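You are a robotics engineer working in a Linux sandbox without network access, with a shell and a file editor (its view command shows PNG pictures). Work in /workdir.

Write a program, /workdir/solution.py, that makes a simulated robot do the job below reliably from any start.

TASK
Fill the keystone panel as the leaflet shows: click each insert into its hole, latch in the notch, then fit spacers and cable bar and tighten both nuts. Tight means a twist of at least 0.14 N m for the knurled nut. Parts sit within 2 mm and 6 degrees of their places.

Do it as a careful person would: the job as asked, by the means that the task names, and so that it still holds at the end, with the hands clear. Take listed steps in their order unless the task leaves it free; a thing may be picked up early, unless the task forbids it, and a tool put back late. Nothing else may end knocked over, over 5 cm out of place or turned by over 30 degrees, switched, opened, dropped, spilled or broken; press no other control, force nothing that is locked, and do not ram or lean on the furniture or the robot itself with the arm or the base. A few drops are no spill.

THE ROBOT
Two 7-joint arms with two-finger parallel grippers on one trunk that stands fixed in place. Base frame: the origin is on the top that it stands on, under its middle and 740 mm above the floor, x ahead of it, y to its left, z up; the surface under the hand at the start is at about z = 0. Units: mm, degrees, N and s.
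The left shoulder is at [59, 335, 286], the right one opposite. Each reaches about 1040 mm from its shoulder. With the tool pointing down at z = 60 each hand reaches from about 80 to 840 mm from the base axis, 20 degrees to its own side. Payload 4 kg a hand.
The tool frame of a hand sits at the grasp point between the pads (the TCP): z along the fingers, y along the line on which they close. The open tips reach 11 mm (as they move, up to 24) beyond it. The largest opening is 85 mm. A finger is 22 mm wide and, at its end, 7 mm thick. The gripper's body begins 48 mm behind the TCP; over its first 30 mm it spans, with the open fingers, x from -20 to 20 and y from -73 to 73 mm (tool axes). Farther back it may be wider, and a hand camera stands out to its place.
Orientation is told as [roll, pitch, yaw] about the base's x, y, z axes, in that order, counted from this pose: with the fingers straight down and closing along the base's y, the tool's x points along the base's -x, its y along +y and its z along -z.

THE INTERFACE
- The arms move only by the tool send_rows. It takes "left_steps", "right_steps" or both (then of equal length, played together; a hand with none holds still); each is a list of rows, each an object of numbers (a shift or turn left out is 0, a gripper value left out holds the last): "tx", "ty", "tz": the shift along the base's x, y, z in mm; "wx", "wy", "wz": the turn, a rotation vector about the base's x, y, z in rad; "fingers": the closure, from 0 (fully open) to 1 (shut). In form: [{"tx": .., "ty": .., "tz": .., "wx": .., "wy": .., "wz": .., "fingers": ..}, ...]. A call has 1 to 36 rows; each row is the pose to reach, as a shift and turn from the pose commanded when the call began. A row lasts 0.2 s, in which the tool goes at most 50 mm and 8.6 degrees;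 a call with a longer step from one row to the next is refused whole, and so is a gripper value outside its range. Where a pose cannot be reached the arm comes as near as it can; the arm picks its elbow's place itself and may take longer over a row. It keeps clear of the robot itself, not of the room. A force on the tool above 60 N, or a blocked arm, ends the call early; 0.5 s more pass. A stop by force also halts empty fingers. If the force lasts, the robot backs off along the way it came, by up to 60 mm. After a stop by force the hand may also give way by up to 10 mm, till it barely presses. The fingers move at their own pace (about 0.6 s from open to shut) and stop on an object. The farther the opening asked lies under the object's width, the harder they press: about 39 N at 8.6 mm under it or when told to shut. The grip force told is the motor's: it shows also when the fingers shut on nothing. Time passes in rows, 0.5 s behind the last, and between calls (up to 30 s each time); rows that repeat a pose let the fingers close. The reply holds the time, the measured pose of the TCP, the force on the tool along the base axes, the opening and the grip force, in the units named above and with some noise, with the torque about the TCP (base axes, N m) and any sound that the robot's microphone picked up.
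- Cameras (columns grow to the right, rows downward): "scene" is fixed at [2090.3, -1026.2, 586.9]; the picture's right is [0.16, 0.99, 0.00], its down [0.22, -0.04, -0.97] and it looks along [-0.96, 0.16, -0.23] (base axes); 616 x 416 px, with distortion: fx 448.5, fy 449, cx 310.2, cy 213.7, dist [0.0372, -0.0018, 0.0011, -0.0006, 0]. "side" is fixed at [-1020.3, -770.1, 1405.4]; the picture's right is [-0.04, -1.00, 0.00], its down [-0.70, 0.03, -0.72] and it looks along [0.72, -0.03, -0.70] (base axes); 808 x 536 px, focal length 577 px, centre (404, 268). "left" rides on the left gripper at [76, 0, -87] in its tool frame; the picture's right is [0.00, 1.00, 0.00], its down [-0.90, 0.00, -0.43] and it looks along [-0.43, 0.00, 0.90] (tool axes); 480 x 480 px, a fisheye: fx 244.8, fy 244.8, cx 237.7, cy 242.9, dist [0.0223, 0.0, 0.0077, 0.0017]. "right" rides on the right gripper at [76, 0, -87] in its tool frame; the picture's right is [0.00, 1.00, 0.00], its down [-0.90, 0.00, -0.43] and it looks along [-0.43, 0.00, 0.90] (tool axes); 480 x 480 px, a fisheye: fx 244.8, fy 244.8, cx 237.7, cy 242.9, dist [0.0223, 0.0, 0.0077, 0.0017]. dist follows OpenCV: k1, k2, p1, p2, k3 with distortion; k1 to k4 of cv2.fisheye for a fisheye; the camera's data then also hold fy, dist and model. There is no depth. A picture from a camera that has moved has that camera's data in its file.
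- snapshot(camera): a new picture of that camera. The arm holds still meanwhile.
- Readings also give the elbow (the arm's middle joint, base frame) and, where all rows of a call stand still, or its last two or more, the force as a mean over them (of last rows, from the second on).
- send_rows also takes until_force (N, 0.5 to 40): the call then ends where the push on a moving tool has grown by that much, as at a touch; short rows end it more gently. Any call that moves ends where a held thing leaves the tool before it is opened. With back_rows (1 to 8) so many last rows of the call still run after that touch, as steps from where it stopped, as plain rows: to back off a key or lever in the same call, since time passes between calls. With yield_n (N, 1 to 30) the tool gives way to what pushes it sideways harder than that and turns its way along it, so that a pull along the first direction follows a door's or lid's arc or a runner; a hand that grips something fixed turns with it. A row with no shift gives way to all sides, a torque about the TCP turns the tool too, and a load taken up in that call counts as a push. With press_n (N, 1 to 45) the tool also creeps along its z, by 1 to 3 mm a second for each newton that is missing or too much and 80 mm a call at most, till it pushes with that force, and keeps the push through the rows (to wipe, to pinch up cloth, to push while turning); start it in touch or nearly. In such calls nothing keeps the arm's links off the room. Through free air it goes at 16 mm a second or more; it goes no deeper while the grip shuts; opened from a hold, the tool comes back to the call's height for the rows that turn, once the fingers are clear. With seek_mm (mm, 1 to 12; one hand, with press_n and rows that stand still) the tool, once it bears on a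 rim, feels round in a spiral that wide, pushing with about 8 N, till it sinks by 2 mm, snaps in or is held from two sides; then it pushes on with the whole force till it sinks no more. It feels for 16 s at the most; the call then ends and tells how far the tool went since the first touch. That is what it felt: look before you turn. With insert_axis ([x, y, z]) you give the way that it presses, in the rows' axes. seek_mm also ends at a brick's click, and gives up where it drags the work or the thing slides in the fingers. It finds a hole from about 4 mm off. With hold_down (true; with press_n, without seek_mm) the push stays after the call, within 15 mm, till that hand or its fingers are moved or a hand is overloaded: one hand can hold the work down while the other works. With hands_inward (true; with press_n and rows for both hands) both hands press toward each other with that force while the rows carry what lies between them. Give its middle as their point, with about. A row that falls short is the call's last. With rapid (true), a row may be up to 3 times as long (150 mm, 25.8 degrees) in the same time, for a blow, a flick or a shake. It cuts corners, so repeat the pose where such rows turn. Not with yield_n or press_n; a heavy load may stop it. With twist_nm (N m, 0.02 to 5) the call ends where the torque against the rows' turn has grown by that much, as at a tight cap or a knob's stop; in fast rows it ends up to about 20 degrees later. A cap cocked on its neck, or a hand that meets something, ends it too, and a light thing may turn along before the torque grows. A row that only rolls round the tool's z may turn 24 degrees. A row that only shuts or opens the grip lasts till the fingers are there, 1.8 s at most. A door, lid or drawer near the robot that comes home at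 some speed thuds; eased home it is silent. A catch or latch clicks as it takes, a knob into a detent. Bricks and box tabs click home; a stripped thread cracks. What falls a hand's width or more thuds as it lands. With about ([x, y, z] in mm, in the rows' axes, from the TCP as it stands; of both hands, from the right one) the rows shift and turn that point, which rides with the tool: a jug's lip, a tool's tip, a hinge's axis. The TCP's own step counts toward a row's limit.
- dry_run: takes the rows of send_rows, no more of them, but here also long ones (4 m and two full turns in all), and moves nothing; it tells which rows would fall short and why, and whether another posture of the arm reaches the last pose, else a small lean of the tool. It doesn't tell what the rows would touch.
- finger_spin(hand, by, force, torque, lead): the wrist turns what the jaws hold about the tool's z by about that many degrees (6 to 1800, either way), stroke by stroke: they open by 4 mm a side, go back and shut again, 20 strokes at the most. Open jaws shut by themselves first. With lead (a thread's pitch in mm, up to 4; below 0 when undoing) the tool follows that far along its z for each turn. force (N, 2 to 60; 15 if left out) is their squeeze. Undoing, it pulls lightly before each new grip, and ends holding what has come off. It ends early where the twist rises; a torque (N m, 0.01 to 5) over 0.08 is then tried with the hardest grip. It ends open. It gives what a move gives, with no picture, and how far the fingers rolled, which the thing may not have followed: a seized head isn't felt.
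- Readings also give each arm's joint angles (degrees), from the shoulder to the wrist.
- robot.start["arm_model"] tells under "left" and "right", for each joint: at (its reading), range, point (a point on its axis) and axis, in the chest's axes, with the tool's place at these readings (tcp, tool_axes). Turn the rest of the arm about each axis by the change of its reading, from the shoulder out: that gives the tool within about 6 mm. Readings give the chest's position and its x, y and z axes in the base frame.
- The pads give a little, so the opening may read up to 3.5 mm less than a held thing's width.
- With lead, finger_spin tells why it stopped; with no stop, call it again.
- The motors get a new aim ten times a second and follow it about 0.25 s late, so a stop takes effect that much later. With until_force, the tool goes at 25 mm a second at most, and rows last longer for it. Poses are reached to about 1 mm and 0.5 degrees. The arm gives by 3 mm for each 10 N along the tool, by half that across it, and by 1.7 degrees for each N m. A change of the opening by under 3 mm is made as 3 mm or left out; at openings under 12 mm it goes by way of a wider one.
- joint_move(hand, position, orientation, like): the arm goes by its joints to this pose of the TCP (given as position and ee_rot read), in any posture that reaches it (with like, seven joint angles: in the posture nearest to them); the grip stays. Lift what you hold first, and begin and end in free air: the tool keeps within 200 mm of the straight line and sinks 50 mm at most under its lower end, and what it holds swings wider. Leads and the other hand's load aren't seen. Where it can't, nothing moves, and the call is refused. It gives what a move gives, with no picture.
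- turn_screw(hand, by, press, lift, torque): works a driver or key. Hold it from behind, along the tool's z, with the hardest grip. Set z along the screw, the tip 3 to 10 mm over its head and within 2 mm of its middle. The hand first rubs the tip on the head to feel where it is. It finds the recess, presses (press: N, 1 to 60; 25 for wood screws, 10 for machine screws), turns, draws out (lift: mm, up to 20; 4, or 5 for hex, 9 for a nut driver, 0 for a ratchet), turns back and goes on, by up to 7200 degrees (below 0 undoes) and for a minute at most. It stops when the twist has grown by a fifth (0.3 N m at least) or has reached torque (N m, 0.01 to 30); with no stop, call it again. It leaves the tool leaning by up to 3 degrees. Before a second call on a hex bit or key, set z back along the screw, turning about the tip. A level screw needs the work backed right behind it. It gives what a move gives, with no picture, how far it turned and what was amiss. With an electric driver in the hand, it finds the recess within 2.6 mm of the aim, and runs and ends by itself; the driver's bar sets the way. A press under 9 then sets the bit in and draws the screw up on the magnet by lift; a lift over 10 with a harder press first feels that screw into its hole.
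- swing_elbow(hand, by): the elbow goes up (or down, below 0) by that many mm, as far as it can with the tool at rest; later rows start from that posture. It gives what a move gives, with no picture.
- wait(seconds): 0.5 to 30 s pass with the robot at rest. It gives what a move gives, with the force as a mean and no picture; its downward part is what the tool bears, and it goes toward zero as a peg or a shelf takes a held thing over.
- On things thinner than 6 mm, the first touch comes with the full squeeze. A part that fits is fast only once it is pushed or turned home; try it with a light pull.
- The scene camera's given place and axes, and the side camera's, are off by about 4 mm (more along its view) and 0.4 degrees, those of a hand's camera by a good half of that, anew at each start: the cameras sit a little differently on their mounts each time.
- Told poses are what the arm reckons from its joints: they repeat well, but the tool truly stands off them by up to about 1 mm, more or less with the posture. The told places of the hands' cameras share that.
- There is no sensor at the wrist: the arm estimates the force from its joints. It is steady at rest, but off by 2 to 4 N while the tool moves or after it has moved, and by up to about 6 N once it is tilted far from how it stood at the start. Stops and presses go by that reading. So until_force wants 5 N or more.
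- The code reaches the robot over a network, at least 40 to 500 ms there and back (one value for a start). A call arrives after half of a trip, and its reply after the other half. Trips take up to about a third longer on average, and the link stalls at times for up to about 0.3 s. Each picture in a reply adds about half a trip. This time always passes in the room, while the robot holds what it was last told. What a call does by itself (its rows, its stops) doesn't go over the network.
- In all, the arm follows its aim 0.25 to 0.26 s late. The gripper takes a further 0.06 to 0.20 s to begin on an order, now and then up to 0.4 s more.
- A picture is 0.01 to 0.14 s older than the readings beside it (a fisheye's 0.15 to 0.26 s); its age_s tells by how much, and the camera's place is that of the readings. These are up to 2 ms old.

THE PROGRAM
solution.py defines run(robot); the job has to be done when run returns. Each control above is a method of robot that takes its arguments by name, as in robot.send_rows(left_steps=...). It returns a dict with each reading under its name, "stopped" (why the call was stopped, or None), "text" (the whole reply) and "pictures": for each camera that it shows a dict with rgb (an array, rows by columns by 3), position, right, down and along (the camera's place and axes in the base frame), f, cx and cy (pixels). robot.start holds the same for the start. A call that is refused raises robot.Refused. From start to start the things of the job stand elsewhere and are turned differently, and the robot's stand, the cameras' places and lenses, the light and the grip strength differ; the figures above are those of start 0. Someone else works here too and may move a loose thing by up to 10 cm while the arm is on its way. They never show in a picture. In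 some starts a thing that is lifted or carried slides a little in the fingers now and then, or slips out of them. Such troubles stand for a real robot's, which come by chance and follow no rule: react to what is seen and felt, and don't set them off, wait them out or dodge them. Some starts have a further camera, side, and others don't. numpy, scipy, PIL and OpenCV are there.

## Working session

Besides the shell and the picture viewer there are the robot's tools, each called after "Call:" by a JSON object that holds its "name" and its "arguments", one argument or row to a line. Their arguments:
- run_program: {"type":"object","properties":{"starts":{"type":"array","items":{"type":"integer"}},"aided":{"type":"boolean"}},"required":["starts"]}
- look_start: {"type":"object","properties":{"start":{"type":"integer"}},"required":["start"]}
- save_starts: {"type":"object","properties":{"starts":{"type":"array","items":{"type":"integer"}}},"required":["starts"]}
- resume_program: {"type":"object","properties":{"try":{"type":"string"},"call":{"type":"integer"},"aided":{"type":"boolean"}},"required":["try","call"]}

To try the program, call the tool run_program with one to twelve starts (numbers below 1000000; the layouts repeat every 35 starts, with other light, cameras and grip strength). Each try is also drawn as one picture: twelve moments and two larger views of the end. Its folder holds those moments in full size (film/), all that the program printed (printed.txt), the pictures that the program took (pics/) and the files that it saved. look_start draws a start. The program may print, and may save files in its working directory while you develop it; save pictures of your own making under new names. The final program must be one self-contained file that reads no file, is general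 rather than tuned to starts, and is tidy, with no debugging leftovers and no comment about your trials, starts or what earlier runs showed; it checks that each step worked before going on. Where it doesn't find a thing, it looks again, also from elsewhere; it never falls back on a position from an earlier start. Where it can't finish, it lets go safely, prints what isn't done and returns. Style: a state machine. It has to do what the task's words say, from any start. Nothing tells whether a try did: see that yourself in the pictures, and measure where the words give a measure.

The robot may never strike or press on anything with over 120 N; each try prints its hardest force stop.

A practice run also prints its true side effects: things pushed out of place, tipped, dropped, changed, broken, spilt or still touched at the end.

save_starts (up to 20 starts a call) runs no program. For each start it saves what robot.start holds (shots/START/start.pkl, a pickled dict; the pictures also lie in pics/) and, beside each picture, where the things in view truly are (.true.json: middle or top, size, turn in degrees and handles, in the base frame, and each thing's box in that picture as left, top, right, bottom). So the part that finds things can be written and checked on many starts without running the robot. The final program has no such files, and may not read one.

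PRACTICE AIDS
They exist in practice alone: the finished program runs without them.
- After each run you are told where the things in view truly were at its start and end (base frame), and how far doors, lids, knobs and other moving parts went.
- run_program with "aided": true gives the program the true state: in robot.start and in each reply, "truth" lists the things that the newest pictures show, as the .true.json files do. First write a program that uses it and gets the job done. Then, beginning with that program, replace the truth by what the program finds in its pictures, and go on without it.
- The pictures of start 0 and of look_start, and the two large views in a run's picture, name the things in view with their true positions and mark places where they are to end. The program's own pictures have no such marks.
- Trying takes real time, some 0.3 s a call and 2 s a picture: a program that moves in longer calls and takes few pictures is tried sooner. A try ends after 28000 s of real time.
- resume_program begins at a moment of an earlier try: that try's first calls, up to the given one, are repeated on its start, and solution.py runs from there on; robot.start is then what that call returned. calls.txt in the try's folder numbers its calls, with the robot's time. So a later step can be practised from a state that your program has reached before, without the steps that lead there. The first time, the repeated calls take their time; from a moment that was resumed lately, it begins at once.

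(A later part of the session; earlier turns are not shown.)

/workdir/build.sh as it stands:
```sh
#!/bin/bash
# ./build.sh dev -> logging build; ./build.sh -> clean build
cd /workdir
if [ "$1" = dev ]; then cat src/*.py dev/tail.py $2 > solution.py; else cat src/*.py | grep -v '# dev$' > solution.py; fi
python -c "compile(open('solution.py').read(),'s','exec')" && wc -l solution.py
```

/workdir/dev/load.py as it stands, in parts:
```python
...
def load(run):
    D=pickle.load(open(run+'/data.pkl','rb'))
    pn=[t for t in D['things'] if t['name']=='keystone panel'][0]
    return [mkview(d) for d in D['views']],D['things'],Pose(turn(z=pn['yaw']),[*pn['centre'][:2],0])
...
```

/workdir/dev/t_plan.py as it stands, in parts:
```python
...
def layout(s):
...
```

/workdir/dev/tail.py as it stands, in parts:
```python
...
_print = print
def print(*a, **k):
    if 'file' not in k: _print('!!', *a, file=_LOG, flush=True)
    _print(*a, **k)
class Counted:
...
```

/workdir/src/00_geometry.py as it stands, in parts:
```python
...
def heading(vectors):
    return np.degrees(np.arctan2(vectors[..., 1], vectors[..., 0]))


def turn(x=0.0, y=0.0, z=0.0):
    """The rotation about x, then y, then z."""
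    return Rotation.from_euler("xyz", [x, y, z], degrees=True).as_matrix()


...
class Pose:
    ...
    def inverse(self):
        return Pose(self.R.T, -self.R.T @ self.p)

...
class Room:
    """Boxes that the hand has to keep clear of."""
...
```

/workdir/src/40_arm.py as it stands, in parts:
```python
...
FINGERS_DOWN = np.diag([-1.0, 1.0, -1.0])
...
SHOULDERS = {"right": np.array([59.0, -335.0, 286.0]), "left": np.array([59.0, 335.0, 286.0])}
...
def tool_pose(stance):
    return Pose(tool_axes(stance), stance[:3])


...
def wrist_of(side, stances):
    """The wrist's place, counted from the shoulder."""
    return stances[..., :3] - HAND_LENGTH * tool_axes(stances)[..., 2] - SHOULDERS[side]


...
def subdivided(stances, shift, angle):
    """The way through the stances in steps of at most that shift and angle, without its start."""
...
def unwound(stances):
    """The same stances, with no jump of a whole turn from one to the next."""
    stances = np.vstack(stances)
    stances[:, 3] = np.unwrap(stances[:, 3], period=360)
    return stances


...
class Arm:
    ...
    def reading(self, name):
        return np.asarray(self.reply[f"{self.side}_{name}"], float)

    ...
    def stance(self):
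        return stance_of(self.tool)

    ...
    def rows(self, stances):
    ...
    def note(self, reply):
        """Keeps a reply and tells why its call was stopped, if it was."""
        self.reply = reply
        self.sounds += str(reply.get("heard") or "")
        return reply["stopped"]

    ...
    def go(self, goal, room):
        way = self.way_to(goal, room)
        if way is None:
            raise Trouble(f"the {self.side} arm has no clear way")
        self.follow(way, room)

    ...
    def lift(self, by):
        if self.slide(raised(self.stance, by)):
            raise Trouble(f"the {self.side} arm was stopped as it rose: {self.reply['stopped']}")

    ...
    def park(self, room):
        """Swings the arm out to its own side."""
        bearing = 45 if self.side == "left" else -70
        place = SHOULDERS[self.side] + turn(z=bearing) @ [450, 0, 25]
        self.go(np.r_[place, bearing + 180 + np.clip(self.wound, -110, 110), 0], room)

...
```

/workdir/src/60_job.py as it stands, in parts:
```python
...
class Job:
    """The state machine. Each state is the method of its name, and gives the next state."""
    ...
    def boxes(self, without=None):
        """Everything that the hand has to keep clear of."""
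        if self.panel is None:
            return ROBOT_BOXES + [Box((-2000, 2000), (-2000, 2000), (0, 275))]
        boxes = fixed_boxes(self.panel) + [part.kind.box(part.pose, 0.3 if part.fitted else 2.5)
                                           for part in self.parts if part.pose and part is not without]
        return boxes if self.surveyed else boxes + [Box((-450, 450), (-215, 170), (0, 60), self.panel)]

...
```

```bash
cd /workdir && ls runs | tail -8 && grep -v claim runs/017_start2/log.txt | grep -v 'dry right' | cut -c1-190 | awk '/spacer/ && !f {if ($1=="LOCATE") f=1} f' | head -120
```

```text
015_start90
015_start92
015_start94
015_start95
016_start74
017_start2
017_start21
017_start9
LOCATE spacer call 595 pic 122 t 831.9 cpu 39 right J[ 29  43   8  91 -25  47 -81]
    sighting [284.9 -29.4  34.6] tilt 0 yaw 0 e 0.63 f 1.36 lead 832 err [0.1 0.7 0.6] true tilt 0 yaw -53.0
PLAN spacer call 604 pic 125 t 842.6 cpu 40 right J[12 63  1 49 -2 69  4]
    move right out 0 pick [ 752. -129.   62.  165.    7.] place [356. -98.  63. 510.   7.] w 14 o 26 c 3.2
PICK spacer call 607 pic 125 t 846.5 cpu 40 right J[ 20  65   9  37  -5  73 -30]
    last look [ 0.09 -0.07 -0.1 ]
    grip 13.9 14 [ 0.09 -0.26  0.38]
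    in hand d [-0.06 -0.03 -0.  ] rot [-0.02 -0.04 -0.01] e [ 0.59 24.2 ] err [0.3 0.6 0.3] true tilt 1 yaw -53.0
ALIGN spacer call 613 pic 127 t 853.5 cpu 40 right J[ 20  65   9  37  -5  73 -30]
    in hand d [-0.04 -0.05 -0.07] rot [-0.04 -0.02 -0.02] e [ 0.59 24.2 ] err [-0.2  1.2  0.2] true tilt 0 yaw -69.0
    panel [-0.51  0.11  0.03] -0.16 (np.float64(0.40220728998613275), np.float64(259.0))
    aimed [  -0.45    0.3     2.13 -720.22   -0.1 ]
SLIP_ON spacer call 620 pic 128 t 863.1 cpu 40 right J[ 56  24  17 118   0  36 -71]
    entered 5.9 -0.9 [ 0.55 -0.3 ]
    down -0.1 1.4
CHECK spacer call 625 pic 128 t 872.5 cpu 40 right J[ 56  25  16 119   0  34 -71]
    check [-113.    -0.3   36.9] tilt 0 yaw -1 e 0.60 f -0.07 lead inf err [0.2 0.4 0.9] true tilt 0 yaw -68.0 [-0.9 -0.2  0.9] 0.4
CHOOSE spacer call 631 pic 130 t 876.5 cpu 40 right J[ 37  25   0 127 -20  35 -49]
LOCATE spacer call 631 pic 130 t 876.5 cpu 40 right J[ 37  25   0 127 -20  35 -49]
    sighting [-87.  -72.5  20.5] tilt 0 yaw -3 e 0.60 f 1.35 lead 872 err [0.1 0.1 0.5] true tilt 0 yaw -6.0
PLAN spacer call 640 pic 133 t 886.6 cpu 40 right J[ 31  31 -11 128  44  42  26]
    move right out 0 pick [ 383. -172.   47.  210.    0.] place [ 582. -100.   62.  210.    0.] w 14 o 26 c 0.8
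PICK spacer call 643 pic 133 t 891.6 cpu 40 right J[ 21  28  -7 121   6  32  -2]
    last look [0.12 0.01 0.03]
    grip 13.6 14 [0.18 0.06 0.34]
    in hand d [-0.31 -0.18 -0.  ] rot [-0.04 -0.05 -0.  ] e [ 0.58 26.2 ] err [-0.3  0.5  0.4] true tilt 0 yaw -5.0
ALIGN spacer call 649 pic 135 t 898.4 cpu 40 right J[ 21  28  -7 120   6  32  -2]
    in hand d [ 0.06 -0.01 -0.13] rot [-0.03  0.12  0.  ] e [ 0.6 26.2] err [-0.1  1.   0.9] true tilt 0 yaw -5.0
    panel [-0.36  0.06 -0.  ] -0.36 (np.float64(0.5719300817783911), np.float64(87.0))
    aimed [  -0.5     0.15    2.06 -360.01    0.  ]
SLIP_ON spacer call 656 pic 136 t 906.7 cpu 40 right J[20 46 -7 74  5 60  3]
    entered 6.4 -0.9 [ 0.2  -0.05]
    down 0.8 2.4
CHECK spacer call 661 pic 136 t 916.0 cpu 40 right J[20 46 -7 75  5 59  2]
    check [111.6   0.3  36.5] tilt 0 yaw -0 e 0.59 f -0.06 lead inf err [-0.1  0.6  0.5] true tilt 0 yaw -4.0 [-0.4  0.4  0.5] 0.2
CHOOSE spacer call 667 pic 138 t 919.7 cpu 41 right J[18 39 -3 98  3 43 -7]
LOCATE cable bar call 667 pic 138 t 919.7 cpu 41 right J[18 39 -3 98  3 43 -7]
    sighting [ -0.6 136.   26.3] tilt 0 yaw -0 e 0.78 f 1.12 lead inf err [-0.1  0.5  0.3] true tilt 0 yaw 0.0
PLAN cable bar call 676 pic 141 t 927.5 cpu 41 right J[ 35  46  -3  89  -6  55 -33]
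    move right out 0 pick [470.  37.  46. 180.   0.] place [ 470. -100.   79.  180.    0.] w 16 o 28 c 0.3
PICK cable bar call 679 pic 141 t 931.1 cpu 41 right J[ 43  46   2  82  -2  52 -40]
    last look [-0.09 -0.09  0.05]
    grip 15.9 16 [ 0.11 -1.51 -0.37]
    in hand d [ 0.14 -0.25  0.  ] rot [-0.   -0.15  0.08] e [ 0.77 73.  ] err [-0.1  0.6  0.3] true tilt 0 yaw 0.0
ALIGN cable bar call 685 pic 143 t 937.5 cpu 41 right J[ 43  46   2  83  -2  51 -40]
    in hand d [0.5  0.1  0.27] rot [ 0.   -0.52 -0.05] e [ 0.46 73.  ] err [ 0.2  0.9 -0.1] true tilt 0 yaw 0.0
    panel [ 0.06 -0.38  0.01] 0.05 (np.float64(0.44327198542699003), np.float64(150.0))
    aimed [-0.11 -0.45  2.25 -0.04 -0.05]
SLIP_ON cable bar call 692 pic 144 t 945.2 cpu 41 right J[ 30  36   1  99  -1  45 -28]
    entered 6.4 -0.6 [-0.31 -0.15]
    down 0.3 2.4
CHECK cable bar call 697 pic 144 t 953.0 cpu 41 right J[ 30  33   1  97  -1  49 -28]
    check [ 1.6 -1.2 61.2] tilt 4 yaw -0 e 0.56 f 0.06 lead inf err [0.8 0.3 2.2] true tilt 0 yaw 0.0 [ 1.6 -1.4  2.2] 4.3
CHOOSE cable bar call 703 pic 146 t 958.2 cpu 41 right J[ 37  34  13 105 -28  42 -80]
LOCATE nut call 703 pic 146 t 958.2 cpu 41 right J[ 37  34  13 105 -28  42 -80]
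    sighting [176.8  88.3  22.5] tilt 0 yaw 0 e 0.55 f 1.37 lead 234 err [0.2 0.5 0.5] true tilt 0 yaw -130.0
PLAN nut call 712 pic 149 t 967.4 cpu 42 right J[26 66  1 41  0 85  4]
    move right out 0 pick [647. -12.  44. 210.   0.] place [358. -99.  91. 225.   0.] w 20 o 32 c 0.6
PICK nut call 715 pic 149 t 970.7 cpu 42 right J[28 62  0 47  0 71  2]
    last look [0.01 0.04 0.03]
    grip 19.7 20 [ 0.69 -0.31  0.49]
    in hand d [-0.05 -0.29 -0.  ] rot [-0.01  0.02  0.  ] e [ 0.68 40.8 ] err [0.1 0.4 0.2] true tilt 0 yaw -130.0
ALIGN nut call 721 pic 151 t 977.1 cpu 42 right J[29 62  0 46  0 72  2]
    in hand d [0.04 0.02 0.08] rot [ 0.    0.78 -0.  ] e [ 0.63 40.8 ] err [-0.1  0.6  0.2] true tilt 1 yaw -116.0
    panel [-0.73 -0.16  0.  ] -0.09 (np.float64(0.4535392681629458), np.float64(139.0))
    aimed [   0.75   -0.83    1.5  -359.81    0.1 ]
TIGHTEN nut call 728 pic 152 t 985.9 cpu 42 right J[ 33  27  -6 117   4  36   4]
    nut on 5.6 1.2 [ 0.75 -0.23]
    spin 1.8 950.0 29.3 None snap
    spin 0.6 900.0 29.3 None snap
    spin -0.2 321.0 29.3 the twist at the wrist rose to the torque asked for snap
CHECK nut call 733 pic 152 t 1160.8 cpu 42 right J[  62   26   35  117  -23   44 -104]
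    check [-112.3   -0.5   69.7] tilt 1 yaw -0 e 0.56 f 0.13 lead inf err [-0.1  1.1  0.7] true tilt 0 yaw -136.0 [-0.2 -0.5  0.2] 1.5
CHOOSE nut call 739 pic 154 t 1165.0 cpu 42 right J[  81   41   33  104  -10   47 -106]
LOCATE nut call 739 pic 154 t 1165.0 cpu 42 right J[  81   41   33  104  -10   47 -106]
    sighting [300.4 124.1   8.6] tilt 0 yaw -2 e 0.70 f 1.21 lead 332 err [-0.1  0.1  0.6] true tilt 0 yaw 77.0
PLAN nut call 748 pic 157 t 1175.3 cpu 43 right J[  4  66 -24  54   9  37  30]
    move right out 1 pick [768.  24.  30. 180.  25.] place [587. -20.  43. 150.  25.] w 20 o 32 c 1.9
PICK nut call 751 pic 157 t 1180.8 cpu 43 right J[ 35  66  11  47   5  46 -35]
    last look [-0.1   0.18  0.13]
    grip 19.1 20.000000000000593 [-0.16  0.13  0.58]
SET_DOWN nut call 756 pic 158 t 1186.9 cpu 43 right J[ 35  66  11  46   4  47 -35]
    set down 2.2 4.4
LOCATE nut call 762 pic 158 t 1195.8 cpu 44 right J[ 58  51  28  81   3  42 -73]
    sighting [120.5  77.6  22.3] tilt 1 yaw -1 e 0.55 f 1.31 lead 256 err [-0.2  0.9  0.3] true tilt 0 yaw 46.0
PLAN nut call 772 pic 161 t 1209.0 cpu 44 right J[34 54 -9 71 39 59 74]
    move right out 0 pick [591. -22.  43. 210.   0.] place [ 582. -100.   91.  210.    0.] w 20 o 32 c 0.1
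PICK nut call 775 pic 161 t 1215.2 cpu 44 right J[29 54 -1 66  1 61 -1]
    last look [0.   0.17 0.  ]
    grip 19.1 20 [-0.24 -0.18 -0.28]
    in hand d [-0.32 -0.24 -0.  ] rot [-0.01 -0.   -0.  ] e [ 0.7 39.8] err [-0.7  0.   0.2] true tilt 1 yaw 46.0
ALIGN nut call 781 pic 163 t 1221.8 cpu 44 right J[29 54 -1 65  1 61 -1]
    in hand d [ 0.16 -0.01 -0.12] rot [-0.    0.46  0.  ] e [ 0.69 39.8 ] err [-0.4  0.6  0.9] true tilt 1 yaw 46.0
    panel [-0.54  0.56 -0.  ] -0.01 (np.float64(0.5583493627213492), np.float64(62.0))
    aimed [  -0.24    0.04    1.98 -360.31   -0.  ]
TIGHTEN nut call 788 pic 164 t 1229.2 cpu 44 right J[23 46 -2 76  2 58  5]
    nut on 5.4 5.3 [0.16 0.04]
    spin 3.0 920.0 29.3 None snap
    spin 1.0 900.0 29.3 None snap
    spin 0.5 322.0 29.3 the twist at the wrist rose to the torque asked for snap
CHECK nut call 795 pic 164 t 1404.8 cpu 44 right J[  39   46   29   75  -22   64 -118]
    check [111.6  -0.4  69.7] tilt 2 yaw -0 e 0.58 f 0.21 lead inf err [-0.2  0.9  0.7] true tilt 0 yaw 25.0 [-0.7 -0.5  0.2] 2.1
CHOOSE nut call 801 pic 166 t 1409.2 cpu 45 right J[  60   61   33   67   -1   70 -113]
LEAVE nut call 801 pic 166 t 1409.2 cpu 45 right J[  60   61   33   67   -1   70 -113]
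!! The panel is filled and both nuts are tight.
```

```bash
cd /workdir && python - <<'E'
import pickle,glob,numpy as np
np.set_printoptions(precision=0,suppress=True,linewidth=200)
for s in range(35):
    d=pickle.load(open(f'shots/{s}/start.pkl','rb'))
    print(s, np.array(d['right_position']), np.array(d['right_ee_rot']), np.array(d['right_joint angles']), np.array(d['right_elbow']),'|', np.array(d['left_position']), np.array(d['left_joint angles']))
E
cat dev/t_plan.py dev/load.py
```

```text
0 [ 474. -267.  254.] [ 0.  0. -0.] [-28.  27. -54.  94.  23.  71. 149.] [ 221. -425.  663.] | [501. 210. 261.] [ -8.  27. -36.  86.  16.  73. 150.]
1 [ 382. -256.  360.] [ 0. -0.  0.] [122. -28.  76.  96.  28.  91. 133.] [ 171. -491.  659.] | [436. 146. 354.] [  1.  18. -35.  80.  10.  85. 144.]
2 [ 480. -255.  281.] [ 0. -0. -0.] [-32.  33. -70.  89.  32.  80. 140.] [ 245. -459.  641.] | [453.  78. 307.] [ 19.  24. -22.  78.   9.  80. 140.]
3 [ 469. -275.  326.] [0. 0. 0.] [-39.  34. -79.  85.  33.  88. 140.] [ 230. -480.  640.] | [435. 148. 319.] [ -4.  20. -42.  86.  13.  80. 141.]
4 [ 402. -223.  278.] [ 0.  0. -0.] [-35.  22. -70. 101.  22.  73. 139.] [ 178. -425.  678.] | [451.  89. 270.] [ 13.  25. -28.  84.  12.  73. 138.]
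5 [ 372. -271.  350.] [ 0. -0.  0.] [118. -30.  72.  99.  29.  91. 132.] [ 166. -509.  651.] | [454.  69. 283.] [ 20.  25. -20.  80.   9.  76. 139.]
6 [ 460. -289.  316.] [0. 0. 0.] [-43.  35. -84.  88.  35.  88. 139.] [ 226. -499.  634.] | [436. 145. 270.] [  4.  20. -31.  92.  11.  71. 144.]
7 [ 477. -258.  252.] [0. 0. 0.] [-34.  37. -73.  93.  36.  77. 136.] [ 260. -476.  626.] | [451.  91. 286.] [ 13.  24. -27.  83.  11.  76. 139.]
8 [ 484. -246.  268.] [ 0.  0. -0.] [-30.  34. -68.  89.  32.  78. 139.] [ 256. -455.  637.] | [439. 134. 343.] [  6.  18. -30.  80.   9.  84. 144.]
9 [ 476. -262.  267.] [0. 0. 0.] [-28.  27. -55.  92.  22.  73. 149.] [ 220. -422.  664.] | [436. 149. 310.] [ -0.  19. -36.  87.  11.  78. 143.]
10 [ 499. -216.  300.] [0. 0. 0.] [-21.  32. -61.  81.  28.  83. 141.] [ 260. -418.  645.] | [450.  92. 297.] [ 10.  24. -32.  81.  13.  78. 138.]
11 [ 486. -243.  318.] [ 0. -0.  0.] [-27.  29. -63.  82.  26.  84. 145.] [ 233. -429.  657.] | [443. 125. 325.] [  6.  20. -32.  82.  10.  81. 142.]
12 [ 497. -445.  254.] [0. 0. 0.] [  17.   27.   49.   90.  -21.   73. -145.] [ 248. -280.  659.] | [454.  70. 252.] [ 18.  27. -23.  84.  11.  71. 137.]
13 [ 458. -293.  327.] [0. 0. 0.] [-44.  34. -84.  87.  34.  89. 141.] [ 218. -496.  639.] | [436. 147. 334.] [ -5.  20. -44.  83.  14.  82. 141.]
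14 [ 396. -610.  298.] [0. 0. 0.] [ -29.   18.   15.   86.   -5.   76. -135.] [ 175. -401.  685.] | [543. -35. 285.] [ 36.  44.  -2.  46.   2.  91. 142.]
15 [ 410. -208.  347.] [0. 0. 0.] [-29.  17. -64.  89.  16.  84. 144.] [ 160. -396.  689.] | [447. 105. 276.] [  9.  24. -31.  86.  12.  74. 139.]
16 [ 462. -286.  350.] [ 0.  0. -0.] [-41.  30. -78.  83.  29.  90. 145.] [ 209. -473.  653.] | [442. 125. 267.] [  4.  23. -35.  90.  14.  72. 139.]
17 [ 488. -240.  317.] [ 0. -0. -0.] [-28.  31. -67.  82.  28.  85. 142.] [ 244. -438.  649.] | [369.  74. 351.] [ 28.  13. -15.  84.   3.  83. 137.]
18 [ 455. -298.  288.] [ 0. -0.  0.] [-45.  39. -88.  93.  39.  86. 135.] [ 235. -523.  616.] | [454.  71. 266.] [ 18.  26. -23.  83.  10.  73. 138.]
19 [ 494. -226.  300.] [ 0. -0. -0.] [-25.  33. -66.  82.  30.  84. 139.] [ 260. -434.  641.] | [434. 150. 260.] [ -6.  23. -45.  94.  17.  70. 138.]
20 [ 433. -327.  250.] [0. 0. 0.] [-52.  45. -93. 102.  45.  84. 131.] [ 231. -567.  589.] | [540.  62. 348.] [ 20.  36. -21.  51.  12.  95. 144.]
21 [ 367. -278.  346.] [ 0. -0. -0.] [115. -30.  71. 101.  28.  90. 133.] [ 156. -512.  653.] | [361. 105. 348.] [ 17.  10. -24.  89.   4.  82. 139.]
22 [ 474. -265.  296.] [0. 0. 0.] [-37.  37. -80.  88.  36.  86. 136.] [ 251. -487.  626.] | [443. 122. 272.] [  5.  23. -34.  89.  13.  72. 140.]
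23 [ 477. -261.  298.] [ 0. -0.  0.] [-34.  33. -72.  87.  31.  83. 141.] [ 238. -463.  643.] | [447. 108. 253.] [  8.  25. -32.  89.  14.  70. 138.]
24 [ 482. -592.  258.] [0. 0. 0.] [ -14.   29.   30.   80.  -15.   75. -136.] [ 261. -385.  652.] | [541. -53. 294.] [ 38.  46.  -2.  40.   1.  94. 141.]
25 [ 413. -602.  350.] [0. 0. 0.] [ -21.   19.   25.   77.   -8.   86. -135.] [ 187. -385.  683.] | [459. -13. 360.] [ 36.  31. -10.  56.   5.  94. 136.]
26 [ 463. -285.  268.] [ 0. -0. -0.] [-42.  41. -85.  94.  41.  83. 133.] [ 254. -517.  609.] | [438. 140. 314.] [  4.  19. -30.  86.   9.  78. 144.]
27 [ 449. -307.  263.] [ 0. -0. -0.] [-47.  42. -90.  98.  43.  84. 132.] [ 241. -543.  601.] | [450.  93. 304.] [ 14.  23. -26.  81.  10.  79. 140.]
28 [ 499. -335.  244.] [-0. -0.  0.] [  40.   30.   64.   94.  -28.   73. -151.] [ 232. -197.  646.] | [453.  80. 350.] [ 19.  23. -21.  72.   8.  87. 141.]
29 [ 445. -313.  285.] [ 0. -0. -0.] [-49.  40. -91.  96.  41.  86. 135.] [ 227. -540.  610.] | [445. 116. 290.] [  7.  22. -31.  86.  12.  75. 140.]
30 [ 424. -622.  261.] [-0.  0.  0.] [ -29.   24.   14.   85.   -6.   72. -136.] [ 206. -418.  670.] | [458. -45. 360.] [ 26.  39. -44.  49.  27. 100. 122.]
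31 [ 462. -288.  331.] [-0. -0.  0.] [-42.  33. -82.  86.  33.  89. 141.] [ 219. -488.  642.] | [537.  78. 336.] [ 14.  35. -29.  56.  16.  92. 142.]
32 [ 434. -328.  314.] [ 0. -0. -0.] [122. -38.  82.  96.  38.  90. 138.] [ 203. -542.  620.] | [452.  83. 295.] [ 14.  24. -28.  80.  11.  78. 138.]
33 [ 484. -248.  329.] [ 0. -0. -0.] [-29.  30. -66.  81.  27.  86. 144.] [ 232. -437.  655.] | [448. 105. 314.] [  8.  23. -34.  81.  13.  80. 139.]
34 [ 478. -362.  257.] [ 0. -0. -0.] [  36.   24.   58.   96.  -22.   72. -153.] [ 209. -233.  667.] | [540.  56. 331.] [ 19.  37. -24.  53.  14.  92. 142.]
import json
exec(open('/workdir/dev/load.py').read())
def layout(s):
    th={}
    for f in glob.glob(f'/workdir/shots/{s}/pics/*.true.json'):
        for t in json.load(open(f))['things']: th[(t['name'],tuple(t['centre']))]=t
    T=list(th.values());b=[t for t in T if t['name']=='panel work board'][0]
    P=Pose(turn(z=b['yaw']),[*b['centre'][:2],0])@Pose(p=(0,-62,0))
    by=lambda n:[t for t in T if t['name']==n]
    jacks=by('panel jack');up=[t for t in jacks if np.linalg.norm(P.inverse(t['centre'])[:2]-[-140,74])<3];rest=[t for t in jacks if t not in up]
    np.random.seed(s);np.random.shuffle(rest);rest+=[None]*5
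    order=[rest[0],rest[1],up[0],by('coax coupler')[0],rest[2],rest[3],rest[4],by('blanking insert')[0]]+by('bar spacer')+by('cable bar')+by('knurled nut')
    kinds=INSERT_KINDS+[SPACER_KIND]*2+[BAR_KIND]+[NUT_KIND]*2
    seats=[(x,0,15) for x in HOLE_XS]+[(x,0,16) for x in STUD_XS]+[(0,0,56)]+[(x,0,62) for x in STUD_XS]
    out=[]
    for k,t,seat in zip(kinds,order,seats):
        if t is None: continue
        if t['tilt']==0: R=turn(z=t['yaw'])
        elif k.is_round: R=turn(y=t['tilt'],z=t['yaw']+(78 if t['tilt']<60 and t['yaw']<0 else -95))
        else: R=turn(y=t['tilt'],z=t['yaw']+(-10 if t['tilt']>100 else -172))@turn(z=180)
        c=np.array(t['centre'],float)
        if t['tilt'] in(0,90,92,180) and k is not BAR_KIND and not(t['tilt']==90 and 13<c[2]<19): c[2]=ground_height(P,c)+drop(k,R)
        out.append([k,about_middle(k,R,c),P@Pose(p=seat)])
    return P,out
if __name__=='__main__':
  for s in eval(sys.argv[1]):
    P,parts=layout(s);side='right';o=f'{s}:';t0=time.time();n=0
    for part in parts:
        k,pose,seat=part;o+=f' {k.name[:3]}'
        boxes=fixed_boxes(P)+[q[0].box(q[1],0.5 if q[1] is q[2] else 2) for q in parts if q is not part]
        for i in range(5):
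            pl=Planner(k,seat,P,boxes,side);m=None
            for c in pl.moves(pose):
                hand=Hand(c.side,c.width,[k.box(c.held)])
                if next(ways(hand,pl.room,raised(c.pick,25),raised(c.place,30 if c.outcome else k.mouth+30-seat.p[2])),None) is not None: m=c;break
                o+='!'
            if m is None: o+=f'[NONE {P.inverse(pose(k.middle)).round()}]';break
            n+=1;side=m.side
            o+=f"[{'L' if side=='left' else ''}{m.outcome}"+(f" {m.pick[4]:.0f}>{m.place[4]:.0f}" if m.outcome or m.pick[4] else '')+(f' c{m.cost:.0f}' if m.cost>(8 if m.outcome else 3) else '')+']'
            pose=tool_pose(m.place)@m.held
            if m.outcome==0: break
            if k is NUT_KIND and m.outcome==LYING:
                R=turn(y=90,z=heading(pose.R[:,2]));pose=about_middle(k,R,pose(k.middle)*[1,1,0]+UP*(14+drop(k,R)))
        part[1]=seat
    print(o.replace('[0]',''),n,f'{time.time()-t0:.0f}s',flush=True)
import pickle,glob,time,sys,os,numpy as np,cv2
def source(pat='0123'):
    return ''.join(open(f).read() for f in sorted(glob.glob('/workdir/src/*.py')) if os.path.basename(f)[0] in pat)
LEVEL=1
def log(*a,level=1):
    if level<=LEVEL: print(*a)
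exec(compile(source('0123456789'),'solution','exec'))
def mkview(d,mount=CAMERA_MOUNT):
    pic=dict(rgb=cv2.imdecode(d['rgb'],1),f=d['focal'][0],fy=d['focal'][1],cx=d['centre'][0],cy=d['centre'][1],dist=d['bend'][:4][::-1])
    v=View(pic,Pose(d['R'],d['p']),mount,d['gap']);v.info=d;v.tag=d['tag'];return v
def load(run):
    D=pickle.load(open(run+'/data.pkl','rb'))
    pn=[t for t in D['things'] if t['name']=='keystone panel'][0]
    return [mkview(d) for d in D['views']],D['things'],Pose(turn(z=pn['yaw']),[*pn['centre'][:2],0])
RUNS=sorted(glob.glob('/workdir/runs/015_start*'),key=lambda s:int(s.split('start')[1]))
def sheet(ims,n,name='m'):
    h=max(i.shape[0] for i in ims);w=max(i.shape[1] for i in ims)
    ims=[np.pad(i if i.ndim==3 else np.dstack([i]*3),((0,h-i.shape[0]+2),(0,w-i.shape[1]+2),(0,0))) for i in ims]
    while len(ims)%n: ims.append(np.zeros_like(ims[0]))
    cv2.imwrite(f'/workdir/pics/{name}.png',np.vstack([np.hstack(ims[i:i+n]) for i in range(0,len(ims),n)])[...,::-1].astype(np.uint8))
def label(im,t,c=(255,255,0),y=12):
    im=np.ascontiguousarray(im);cv2.putText(im,str(t),(2,y),0,.4,c,1,cv2.LINE_AA);return im
def crop(v,target,mm=70,n=140):
    a=unit(target-v.camera.p);r=unit(v.camera.R[:,0]-a*(v.camera.R[:,0]@a));d=np.cross(a,r)
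    s=(np.arange(n)-n/2)*mm/n
    uv=v.project(target+s[None,:,None]*r+s[:,None,None]*d).astype(np.float32)
    return cv2.remap(v.rgb,uv[...,0],uv[...,1],cv2.INTER_CUBIC)
np.set_printoptions(precision=2,suppress=True,linewidth=200)
def loadc(run):
    V,T,P=load(run);c=pickle.load(open('/workdir/dev/cal.pkl','rb'))[run]
    m,q=Pose(c[0],c[1]),Pose(c[2],c[3])
    for v in V: v.mount=m;v.balanced(q)
    return V,T,q
def overlay(v,shape,pose,target=None,mm=60,n=180,screens=None,dots=True):
    target=pose(shape.points.mean(0)) if target is None else target
    im=crop(v,target,mm,n);eye=v.camera.p
    a=unit(target-eye);r=unit(v.camera.R[:,0]-a*(v.camera.R[:,0]@a));d=np.cross(a,r);L=np.linalg.norm(target-eye)
    pts,_,_,w=shape.outline(pose,eye);q=pts-eye;q=q*(L/(q@a))[:,None]
    uv=np.c_[q@r,q@d]*n/mm+n/2
    for (x,y),ww in zip(uv,w):
        if dots: cv2.circle(im,(int(x*16),int(y*16)),10,(0,255,255) if ww>.5 else (255,0,255),-1,cv2.LINE_AA,4)
    return im
```

```bash
cd /workdir && ls shots/14/pics && python dev/odd.py 2>/dev/null | head -50
```

```text
000_left.json
000_left.png
000_left.true.json
000_right.json
000_right.png
000_right.true.json
000_scene.json
000_scene.png
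000_scene.true.json
000_side.json
000_side.png
000_side.true.json
0 12 [370.0, -100.0] 0.0 spacer(151,44,34)y-178:nn32 jack(-315,-23,9)y-136:mast jack(236,0,23)y-150:fix9 insert(-60,-53,9)y-54:fix24,edge15 nut(157,75,22)y179:nn32
1 12 [470.0, -100.0] 0.0 spacer(123,-61,6)y180:tilt90 spacer(322,15,20)y-179:far nut(320,87,8)y-179:far
2 12 [470.0, -100.0] 0.0 spacer(-87,-72,20)y-6:nn41 jack(-48,-60,9)y46:nn41,fix31 insert(-345,-3,9)y-129:mast nut(301,124,8)y77:edge11
3 12 [470.0, -100.0] 0.0 spacer(194,-46,20)y-15:edge8 jack(251,20,23)y-92:fix27 jack(-324,39,9)y119:mast nut(323,6,8)y38:far
4 12 [420.0, -100.0] 0.0 spacer(186,-59,6)y-177:tilt90 jack(340,42,9)y19:nn40 jack(-277,11,23)y80:mast jack(-223,-49,17)y-90:tilt121,edge11 nut(350,81,8)y-61:nn40
5 12 [420.0, -100.0] 0.0 jack(263,-55,15)y-58:tilt116,edge17 insert(-260,82,23)y73:mast nut(245,149,22)y177:fix29
6 12 [470.0, -100.0] 0.0 spacer(153,150,34)y-95:fix31 jack(-343,-11,9)y35:mast jack(244,93,23)y-141:nn39 jack(205,99,23)y-114:nn39 insert(79,99,23)y90:fix18 nut(230,-48,9)y-151:tilt46,edge10
7 12 [370.0, -100.0] 0.0 spacer(79,90,34)y-110:nn36,fix29 jack(-246,147,23)y130:fix29,mast jack(114,84,23)y0:nn36 insert(-307,88,11)y150:tilt180,fix12,edge17,mast
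8 12 [420.0, -100.0] 0.0 spacer(195,62,34)y-78:nn38 spacer(157,-57,20)y77:edge19 jack(63,-57,9)y4:fix28,edge19 jack(307,63,9)y68:edge17 jack(-261,126,23)y-48:mast insert(-311,24,9)y-76:mast nut(233,59,22)y-105:nn38
9 12 [470.0, -100.0] 0.0 spacer(157,26,34)y166:nn38,fix27 spacer(327,12,20)y-22:nn40,far jack(149,63,23)y-163:nn38 nut(319,51,8)y33:nn40,far nut(176,-49,8)y-74:edge11
10 12 [470.0, -100.0] 0.0 jack(336,58,9)y39:far insert(-287,-55,9)y-100:edge17 nut(328,118,8)y170:tilt180,far
11 12 [470.0, -100.0] 0.0 spacer(311,73,6)y96:tilt90,far jack(-298,0,18)y-178:tilt118,edge8 nut(163,-51,8)y-81:edge13
12 12 [470.0, -100.0] 0.0 spacer(104,-51,20)y127:fix29,edge13 spacer(309,37,20)y-127:edge19 jack(255,-51,17)y-102:tilt125,nn40,edge13 jack(-41,-56,14)y-77:tilt74,fix27,edge18 jack(-201,-65,10)y26:tilt92 jack(218,-66,9)y-85:nn40
13 12 [470.0, -100.0] 0.0 spacer(78,91,34)y67:fix28 spacer(326,12,20)y126:far insert(-73,48,23)y145:fix19
14 no panel
15 12 [470.0, -100.0] 0.0 spacer(180,-20,34)y-43:fix11
16 12 [470.0, -100.0] 0.0 spacer(-74,94,34)y-133:fix25 jack(-56,50,23)y150:fix21 insert(-47,-60,9)y-5:fix31 nut(182,-53,10)y-20:tilt90,edge15 nut(317,69,8)y-18:far
17 12 [470.0, -100.0] 0.0 spacer(-141,-52,20)y15:edge14 jack(-325,54,9)y-95:mast nut(337,88,8)y175:far
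18 12 [470.0, -100.0] 0.0 spacer(169,-61,20)y159:nn30 spacer(199,-58,6)y-2:tilt90,nn30 jack(314,50,9)y-16:far jack(-320,36,9)y-2:nn40,mast jack(-60,-60,9)y3:fix31 insert(-309,-2,9)y0:nn40,edge19 nut(175,-101,8)y83:nn40
19 12 [470.0, -100.0] 0.0 spacer(-8,104,34)y-69:fix25 spacer(311,137,6)y90:tilt90,far jack(-176,-56,17)y-161:tilt61,edge18 nut(269,4,22)y101:fix24
20 12 [470.0, -100.0] 0.0 jack(-316,72,9)y-130:mast jack(-341,2,9)y141:mast jack(-155,8,23)y-57:fix21 nut(345,19,8)y-108:far nut(208,-50,8)y142:edge12
21 12 [470.0, -100.0] 0.0 jack(49,-53,9)y6:fix24,edge15 nut(343,-11,8)y117:far nut(220,-30,22)y-126:fix28
22 12 [470.0, -100.0] 0.0 jack(192,-55,15)y-100:tilt115,edge17 jack(-333,5,9)y24:mast jack(246,-27,23)y-47:fix14 insert(-266,-52,9)y63:edge14 nut(301,124,9)y93:tilt46,edge11
23 12 [470.0, -100.0] 0.0 spacer(337,30,20)y-143:far spacer(342,83,20)y-72:far jack(-300,23,16)y180:tilt48,edge10 nut(-10,-57,8)y154:fix28,edge19 nut(176,-52,8)y104:edge14
24 11 [297.0, -368.0] -45.0 
25 12 [297.0, -368.0] -45.0 jack(-151,-57,17)y-86:edge19 jack(-331,-13,9)y224:mast insert(-44,58,23)y-16:fix29
26 12 [470.0, -100.0] 0.0 jack(-88,98,23)y61:fix22 jack(-210,-53,15)y-91:tilt117,edge15 nut(187,4,22)y135:fix11 nut(331,58,8)y-122:far
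27 12 [470.0, -100.0] 0.0 jack(-7,-53,9)y0:fix24,edge15 jack(51,-59,9)y109:fix30 insert(-152,-31,23)y4:fix23 nut(276,-4,22)y-77:fix28
28 12 [420.0, -100.0] 0.0 spacer(307,46,20)y-17:edge17 spacer(246,-69,6)y-60:tilt90,nn21 jack(16,-58,9)y-96:fix29 insert(-90,50,23)y-15:fix22 nut(200,147,22)y55:fix29 nut(246,-90,8)y95:nn21
29 12 [470.0, -100.0] 0.0 spacer(-92,-75,6)y159:tilt90 spacer(24,-47,20)y59:fix18,edge9 jack(-188,147,23)y-4:fix29
30 12 [297.0, -297.0] -45.0 spacer(171,-96,20)y-90:nn40 jack(67,-52,9)y-3:fix23,edge14 jack(-290,-71,9)y-67:mast jack(-308,-2,17)y120:tilt60,edge18,mast nut(197,-26,22)y-96:fix14 nut(132,-104,8)y39:nn40
31 12 [470.0, -100.0] 0.0 spacer(270,-45,20)y121:edge7 jack(235,-19,23)y-63:fix9 insert(-315,64,10)y158:tilt92,mast nut(86,55,22)y-96:fix26
32 12 [470.0, -100.0] 0.0 jack(-311,78,9)y32:mast jack(336,7,9)y98:far jack(68,-67,10)y-75:tilt92 nut(26,-52,8)y87:fix23,edge14
33 12 [470.0, -100.0] 0.0 spacer(198,-45,20)y104:edge7 spacer(314,41,6)y-91:tilt90,nn41,far jack(-36,-51,9)y-11:fix22,edge13 insert(-309,-8,9)y63:edge19 nut(317,0,8)y-131:nn41,far nut(260,11,22)y-81:fix22
34 12 [470.0, -100.0] 0.0 jack(-333,5,9)y62:mast insert(-315,45,9)y-105:mast nut(304,71,8)y139:edge14 nut(172,-47,9)y149:tilt51,edge9
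[(('bar spacer', 0, 40), 60), (('bar spacer', 90, 19), 8), (('blanking insert', 90, 17), 32), (('blanking insert', 92, 22), 1), (('blanking insert', 180, 22), 1), (('coax coupler', 0, 34), 34), (('knurled nut', 0, 15), 63), (('knurled nut', 46, 28), 2), (('knurled nut', 51, 31), 1), (('knurled nut', 90, 25), 1), (('knurled nut', 180, 15), 1), (('panel jack', 0, 34), 35), (('panel jack', 48, 36), 1), (('panel jack', 60, 40), 1), (('panel jack', 61, 39), 1), (('panel jack', 74, 33), 1), (('panel jack', 90, 17), 153), (('panel jack', 90, 21), 3), (('panel jack', 92, 22), 2), (('panel jack', 115, 29), 1), (('panel jack', 116, 30), 1), (('panel jack', 117, 30), 1), (('panel jack', 118, 39), 1), (('panel jack', 121, 36), 1), (('panel jack', 125, 34), 1)]
```

View /workdir/shots/14/pics/000_side.png

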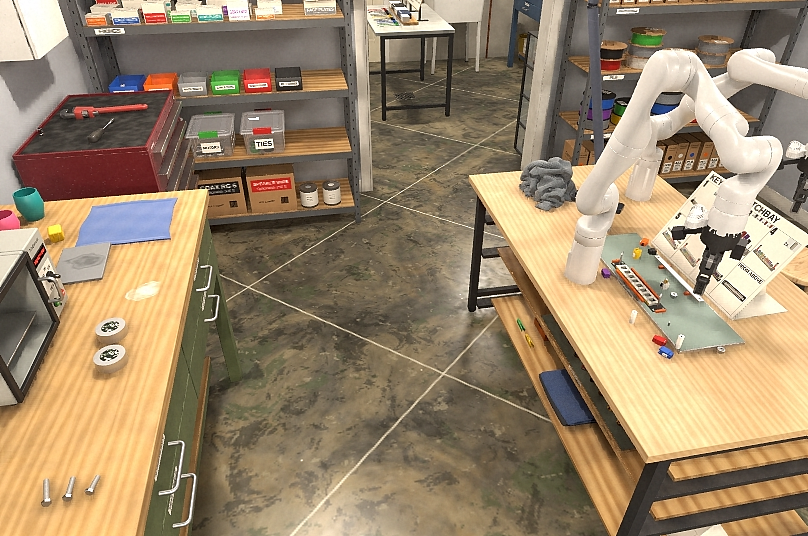

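```bash
cd /workdir && python - <<'E'
import sys
sys.argv=['x','[]']
exec(open('dev/t_plan.py').read().split("if __name__")[0])
for s in (14,24,25,30,7):
    P,parts=layout(s)
    print(s,P.p,P.yaw)
    for k,pose,seat in parts:
        m=pose(k.middle);d=m-SHOULDERS['right']
        print('  ',k.name,m.round(),'panel',P.inverse(m).round(),'r',round(np.hypot(*d[:2])),'b',round(heading(d)),'axis',pose.R[:,2].round(1))
d=pickle.load(open('shots/14/start.pkl','rb'))
print(d['arm_model']['right'])
E
```

```text
14 [ 226.16 -296.84    0.  ] -45.00000000000001
   blue jack [ -16. -145.    8.] panel [-279.  -64.    8.] r 204 b 112 axis [-0.3 -1.   0. ]
   green jack [179. -45.  22.] panel [-211.  145.   22.] r 314 b 68 axis [0.1 1.  0. ]
   yellow jack [ 179. -146.   31.] panel [-140.   73.   31.] r 224 b 58 axis [ 0. -0.  1.]
   coax coupler [ 298. -265.   31.] panel [28. 73. 31.] r 249 b 16 axis [ 0. -0.  1.]
   orange jack [ 124. -279.    8.] panel [-85. -60.   8.] r 86 b 41 axis [ 0.6 -0.8  0. ]
   red jack [ 375. -550.    8.] panel [284. -74.   8.] r 382 b -34 axis [-1.   0.3  0. ]
   purple jack [ 348. -510.    8.] panel [237. -65.   8.] r 338 b -31 axis [ 1.  -0.1  0. ]
   blanking insert [216. -89.  22.] panel [-154.  140.   22.] r 292 b 57 axis [0.7 0.7 0. ]
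   spacer [ 261. -466.   20.] panel [144. -95.  20.] r 241 b -33 axis [0. 0. 1.]
   spacer [ 395. -517.   34.] panel [275. -36.  34.] r 382 b -28 axis [0. 0. 1.]
   cable bar [ 322. -201.   26.] panel [  0. 136.  26.] r 295 b 27 axis [ 0. -0.  1.]
   nut [ 495. -457.    8.] panel [303.  77.   8.] r 453 b -16 axis [ 0. -0.  1.]
   nut [ 333. -299.   22.] panel [77. 74. 22.] r 276 b 7 axis [0. 0. 1.]
24 [ 297.16 -367.84    0.  ] -45.00000000000001
   blue jack [ 213. -176.   22.] panel [-195.   76.   22.] r 221 b 46 axis [1.  0.2 0. ]
   green jack [ 228. -118.   22.] panel [-226.  128.   22.] r 275 b 52 axis [ 1.  -0.2  0. ]
   yellow jack [ 250. -217.   31.] panel [-140.   73.   31.] r 225 b 32 axis [ 0. -0.  1.]
   coax coupler [ 369. -335.   31.] panel [28. 74. 31.] r 310 b 0 axis [ 0. -0.  1.]
   orange jack [ 513. -559.   22.] panel [288.  17.  22.] r 506 b -26 axis [-0.6  0.8  0. ]
   red jack [ 139. -213.   22.] panel [-221.   -2.   22.] r 146 b 57 axis [-0.5  0.9  0. ]
   blanking insert [ 312. -293.   22.] panel [-42.  63.  22.] r 256 b 9 axis [-0.4 -0.9  0. ]
   spacer [ 376. -570.   20.] panel [199. -87.  20.] r 395 b -37 axis [0. 0. 1.]
   spacer [ 433. -399.   34.] panel [118.  74.  34.] r 379 b -10 axis [ 0. -0.  1.]
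   cable bar [ 393. -271.   26.] panel [ -1. 136.  26.] r 340 b 11 axis [ 0. -0.  1.]
   nut [ 554. -601.    8.] panel [346.  17.   8.] r 562 b -28 axis [ 0. -0.  1.]
   nut [ 557. -462.   22.] panel [250. 117.  22.] r 514 b -14 axis [ 0. -0.  1.]
25 [ 297.16 -367.84    0.  ] -45.00000000000001
   blue jack [ 575. -440.   22.] panel [247. 145.  22.] r 527 b -12 axis [-0.9  0.5  0. ]
   green jack [ 158. -111.   22.] panel [-280.   83.   22.] r 245 b 66 axis [-0.9 -0.5  0. ]
   yellow jack [ 250. -217.   31.] panel [-140.   73.   31.] r 225 b 32 axis [ 0. -0.  1.]
   coax coupler [ 369. -335.   31.] panel [28. 74. 31.] r 310 b 0 axis [ 0. -0.  1.]
   orange jack [ 544. -576.    8.] panel [322.  27.   8.] r 542 b -26 axis [-0.7  0.7  0. ]
   red jack [ 150. -302.   17.] panel [-151.  -58.   17.] r 97 b 20 axis [ 0. -0.  1.]
   purple jack [  54. -143.    8.] panel [-331.  -13.    8.] r 192 b 91 axis [1.  0.1 0. ]
   blanking insert [ 307. -296.   22.] panel [-44.  58.  22.] r 251 b 9 axis [-0.6  0.8  0. ]
   spacer [ 400. -367.   34.] panel [72. 73. 34.] r 342 b -5 axis [ 0. -0.  1.]
   spacer [ 519. -523.   34.] panel [267.  47.  34.] r 497 b -22 axis [0. 0. 1.]
   cable bar [ 393. -272.   26.] panel [  0. 136.  26.] r 340 b 11 axis [ 0. -0.  1.]
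   nut [ 523. -443.   22.] panel [213. 107.  22.] r 476 b -13 axis [0. 0. 1.]
   nut [ 293. -518.    8.] panel [ 103. -109.    8.] r 297 b -38 axis [ 0. -0.  1.]
30 [ 297.16 -296.84    0.  ] -45.00000000000001
   blue jack [ 399. -509.    8.] panel [222. -78.   8.] r 382 b -27 axis [ 1.  -0.1  0. ]
   green jack [  42. -142.    8.] panel [-290.  -71.    8.] r 194 b 95 axis [0.2 1.  0. ]
   yellow jack [ 250. -146.   31.] panel [-140.   73.   31.] r 269 b 45 axis [ 0. -0.  1.]
   coax coupler [ 369. -265.   31.] panel [28. 73. 31.] r 318 b 13 axis [ 0. -0.  1.]
   orange jack [  90. -186.    8.] panel [-225.  -68.    8.] r 152 b 78 axis [-0.3  1.   0. ]
   red jack [ 308. -381.    8.] panel [ 67. -52.   8.] r 253 b -10 axis [-0.8  0.6  0. ]
   purple jack [ 78. -81.  17.] panel [-308.   -2.   17.] r 255 b 86 axis [-0.1 -0.9  0.5]
   blanking insert [154. -91.  22.] panel [-247.   44.   22.] r 262 b 69 axis [-0.2  1.   0. ]
   spacer [ 586. -395.   34.] panel [274. 135.  34.] r 530 b -6 axis [0. 0. 1.]
   spacer [ 350. -486.   20.] panel [171. -96.  20.] r 328 b -27 axis [ 0. -0.  1.]
   cable bar [ 393. -201.   26.] panel [  0. 136.  26.] r 360 b 22 axis [ 0. -0.  1.]
   nut [ 418. -455.   22.] panel [197. -26.  22.] r 379 b -18 axis [ 0. -0.  1.]
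   nut [ 317. -464.    8.] panel [ 132. -104.    8.] r 288 b -27 axis [ 0. -0.  1.]
7 [ 370. -100.    0.] 0.0
   blue jack [ 213. -162.    8.] panel [-157.  -62.    8.] r 232 b 48 axis [ 0.8 -0.6  0. ]
   green jack [197.  24.  22.] panel [-173.  124.   22.] r 385 b 69 axis [0.9 0.3 0. ]
   yellow jack [230. -26.  31.] panel [-140.   74.   31.] r 353 b 61 axis [0. 0. 1.]
   coax coupler [398. -26.  31.] panel [28. 74. 31.] r 459 b 42 axis [ 0. -0.  1.]
   orange jack [ 438. -173.    8.] panel [ 68. -73.   8.] r 412 b 23 axis [-0.9  0.3  0. ]
   red jack [124.  47.  22.] panel [-246.  147.   22.] r 387 b 80 axis [ 0.7 -0.7  0. ]
   purple jack [484. -16.  22.] panel [114.  84.  22.] r 531 b 37 axis [-1.  -0.1  0. ]
   blanking insert [ 63. -12.  11.] panel [-307.   88.   11.] r 323 b 89 axis [-0.  0. -1.]
   spacer [449. -10.  34.] panel [79. 90. 34.] r 508 b 40 axis [ 0. -0.  1.]
   spacer [719. -13.  20.] panel [349.  87.  20.] r 734 b 26 axis [0. 0. 1.]
   cable bar [370.  36.  26.] panel [  0. 136.  26.] r 484 b 50 axis [0. 0. 1.]
   nut [714. -75.   8.] panel [344.  25.   8.] r 705 b 22 axis [ 0. -0.  1.]
   nut [641.   5.  22.] panel [271. 105.  22.] r 674 b 30 axis [ 0. -0.  1.]
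{'at': [-29.32, 18.42, 14.93, 86.25, -4.86, 75.96, -135.33], 'range': [[-175.0, 175.0], [-126.0, 126.0], [-175.0, 175.0], [2.0, 145.0], [-175.0, 175.0], [-117.0, 117.0], [-175.0, 175.0]], 'point': [[60.0, -330.0, -128.3], [57.4, -334.7, 0.0], [112.2, -372.8, 199.6], [174.5, -400.7, 398.7], [322.7, -538.3, 347.6], [395.8, -610.5, 321.9], [396.0, -610.3, 154.5]], 'axis': [[0.0, 0.0, 1.0], [0.4897, 0.8719, 0.0], [-0.2755, 0.1547, -0.9488], [0.6863, 0.7228, -0.0814], [-0.6897, 0.6822, 0.2426], [0.7034, 0.7108, 0.0007], [-0.0005, -0.0006, 1.0]], 'slides': [False, False, False, False, False, False, False], 'tcp': [396.1, -610.2, 12.4], 'tool_axes': [[-1.0, 0.0005, -0.0005], [0.0005, 1.0, 0.0006], [0.0005, 0.0006, -1.0]]}
```

```bash
cd /workdir && cat > dev/e10.py <<'E'

def run(robot):
    job = Job(Counted(robot)); robot = job.robot
    a = job.arms['right']
    J = lambda: a.reading('joint angles').round().astype(int)
    _print('start', J())
    a.lift(380 - a.stance[2]); _print('lifted', J())
    def jm(st, like):
        t = tool_pose(np.array(st, float))
        rot = Rotation.from_matrix(t.R @ FINGERS_DOWN).as_euler('xyz', degrees=True)
        try:
            r = robot.joint_move(hand='right', position=[float(v) for v in t.p], orientation=[float(v) for v in rot], like=like)
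            a.note(r); _print('jm', J(), a.stance.round(), r['clock'], r['stopped'], r['text'][:300])
        except robot.Refused as e:
            _print('refused', e)
    st = a.stance; b = float(heading(wrist_of('right', st)))
    jm([*st[:3], b + 180 + 90, 0], [b, 20, 0, 85, 0, 75, 90])
    room = Room(job.boxes())
    job.arms['left'].lift(max(10, 330 - job.arms['left'].stance[2])); job.arms['left'].park(room)
    a.go(np.array([440, -300, 330, -90, 40.]), room); _print('tilted', J(), a.reading('elbow'))
    a.go(np.array([440, -300, 330, -90, 0.]), room); _print('back', J(), a.reading('elbow'))
    r = robot.swing_elbow(hand='right', by=200); a.note(r); _print('swing', J(), a.reading('elbow'), r['clock'], r['stopped'], r['text'][:200])
    r = robot.swing_elbow(hand='right', by=200); a.note(r); _print('swing', J(), a.reading('elbow'), r['clock'], r['stopped'], r['text'][:200])
    def dry(name, *sts):
        way = subdivided(unwound([a.stance, np.array(sts, float)]), 120, 20)
        way = way[np.unique(np.linspace(len(way) - 1, 0, 36).round().astype(int))]
        try: _print(name, len(way), robot.dry_run(right_steps=a.rows(way))['text'][:230])
        except robot.Refused as e: _print(name, 'refused', e)
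    S = SHOULDERS['right'] * [1, 1, 0]
    def at(b, r, z, w, tilt=0):
        return [*(S + turn(z=b) @ [r, 0, z]), b + 180 + w, tilt]
    for r, z in ((240, 120), (200, 200), (160, 250), (130, 300), (200, 300)):
        dry(f'near r{r} z{z}', at(0, 300, z, 60), *[at(b, r, z, 30) for b in range(0, 150, 15)], at(140, 290, 120, 30))
    for r in (250, 265, 280):
        dry(f'low r{r}', at(0, 300, 100, 60), *[at(b, r, 90, 0) for b in range(0, 150, 15)])
    for w in (150, 165, 175, 190, 210):
        dry(f'wind {w}', at(0, 380, 200, 90), at(0, 380, 100, w))
        for tilt in (45,):
            p = np.array(at(0, 380, 200, 90))
            dry(f'wind {w} tilt', p, at(0, 300, 150, 140, 20), at(0, 120, 60, w, tilt))
E
./build.sh dev dev/e10.py
```

```text
1836 solution.py
```

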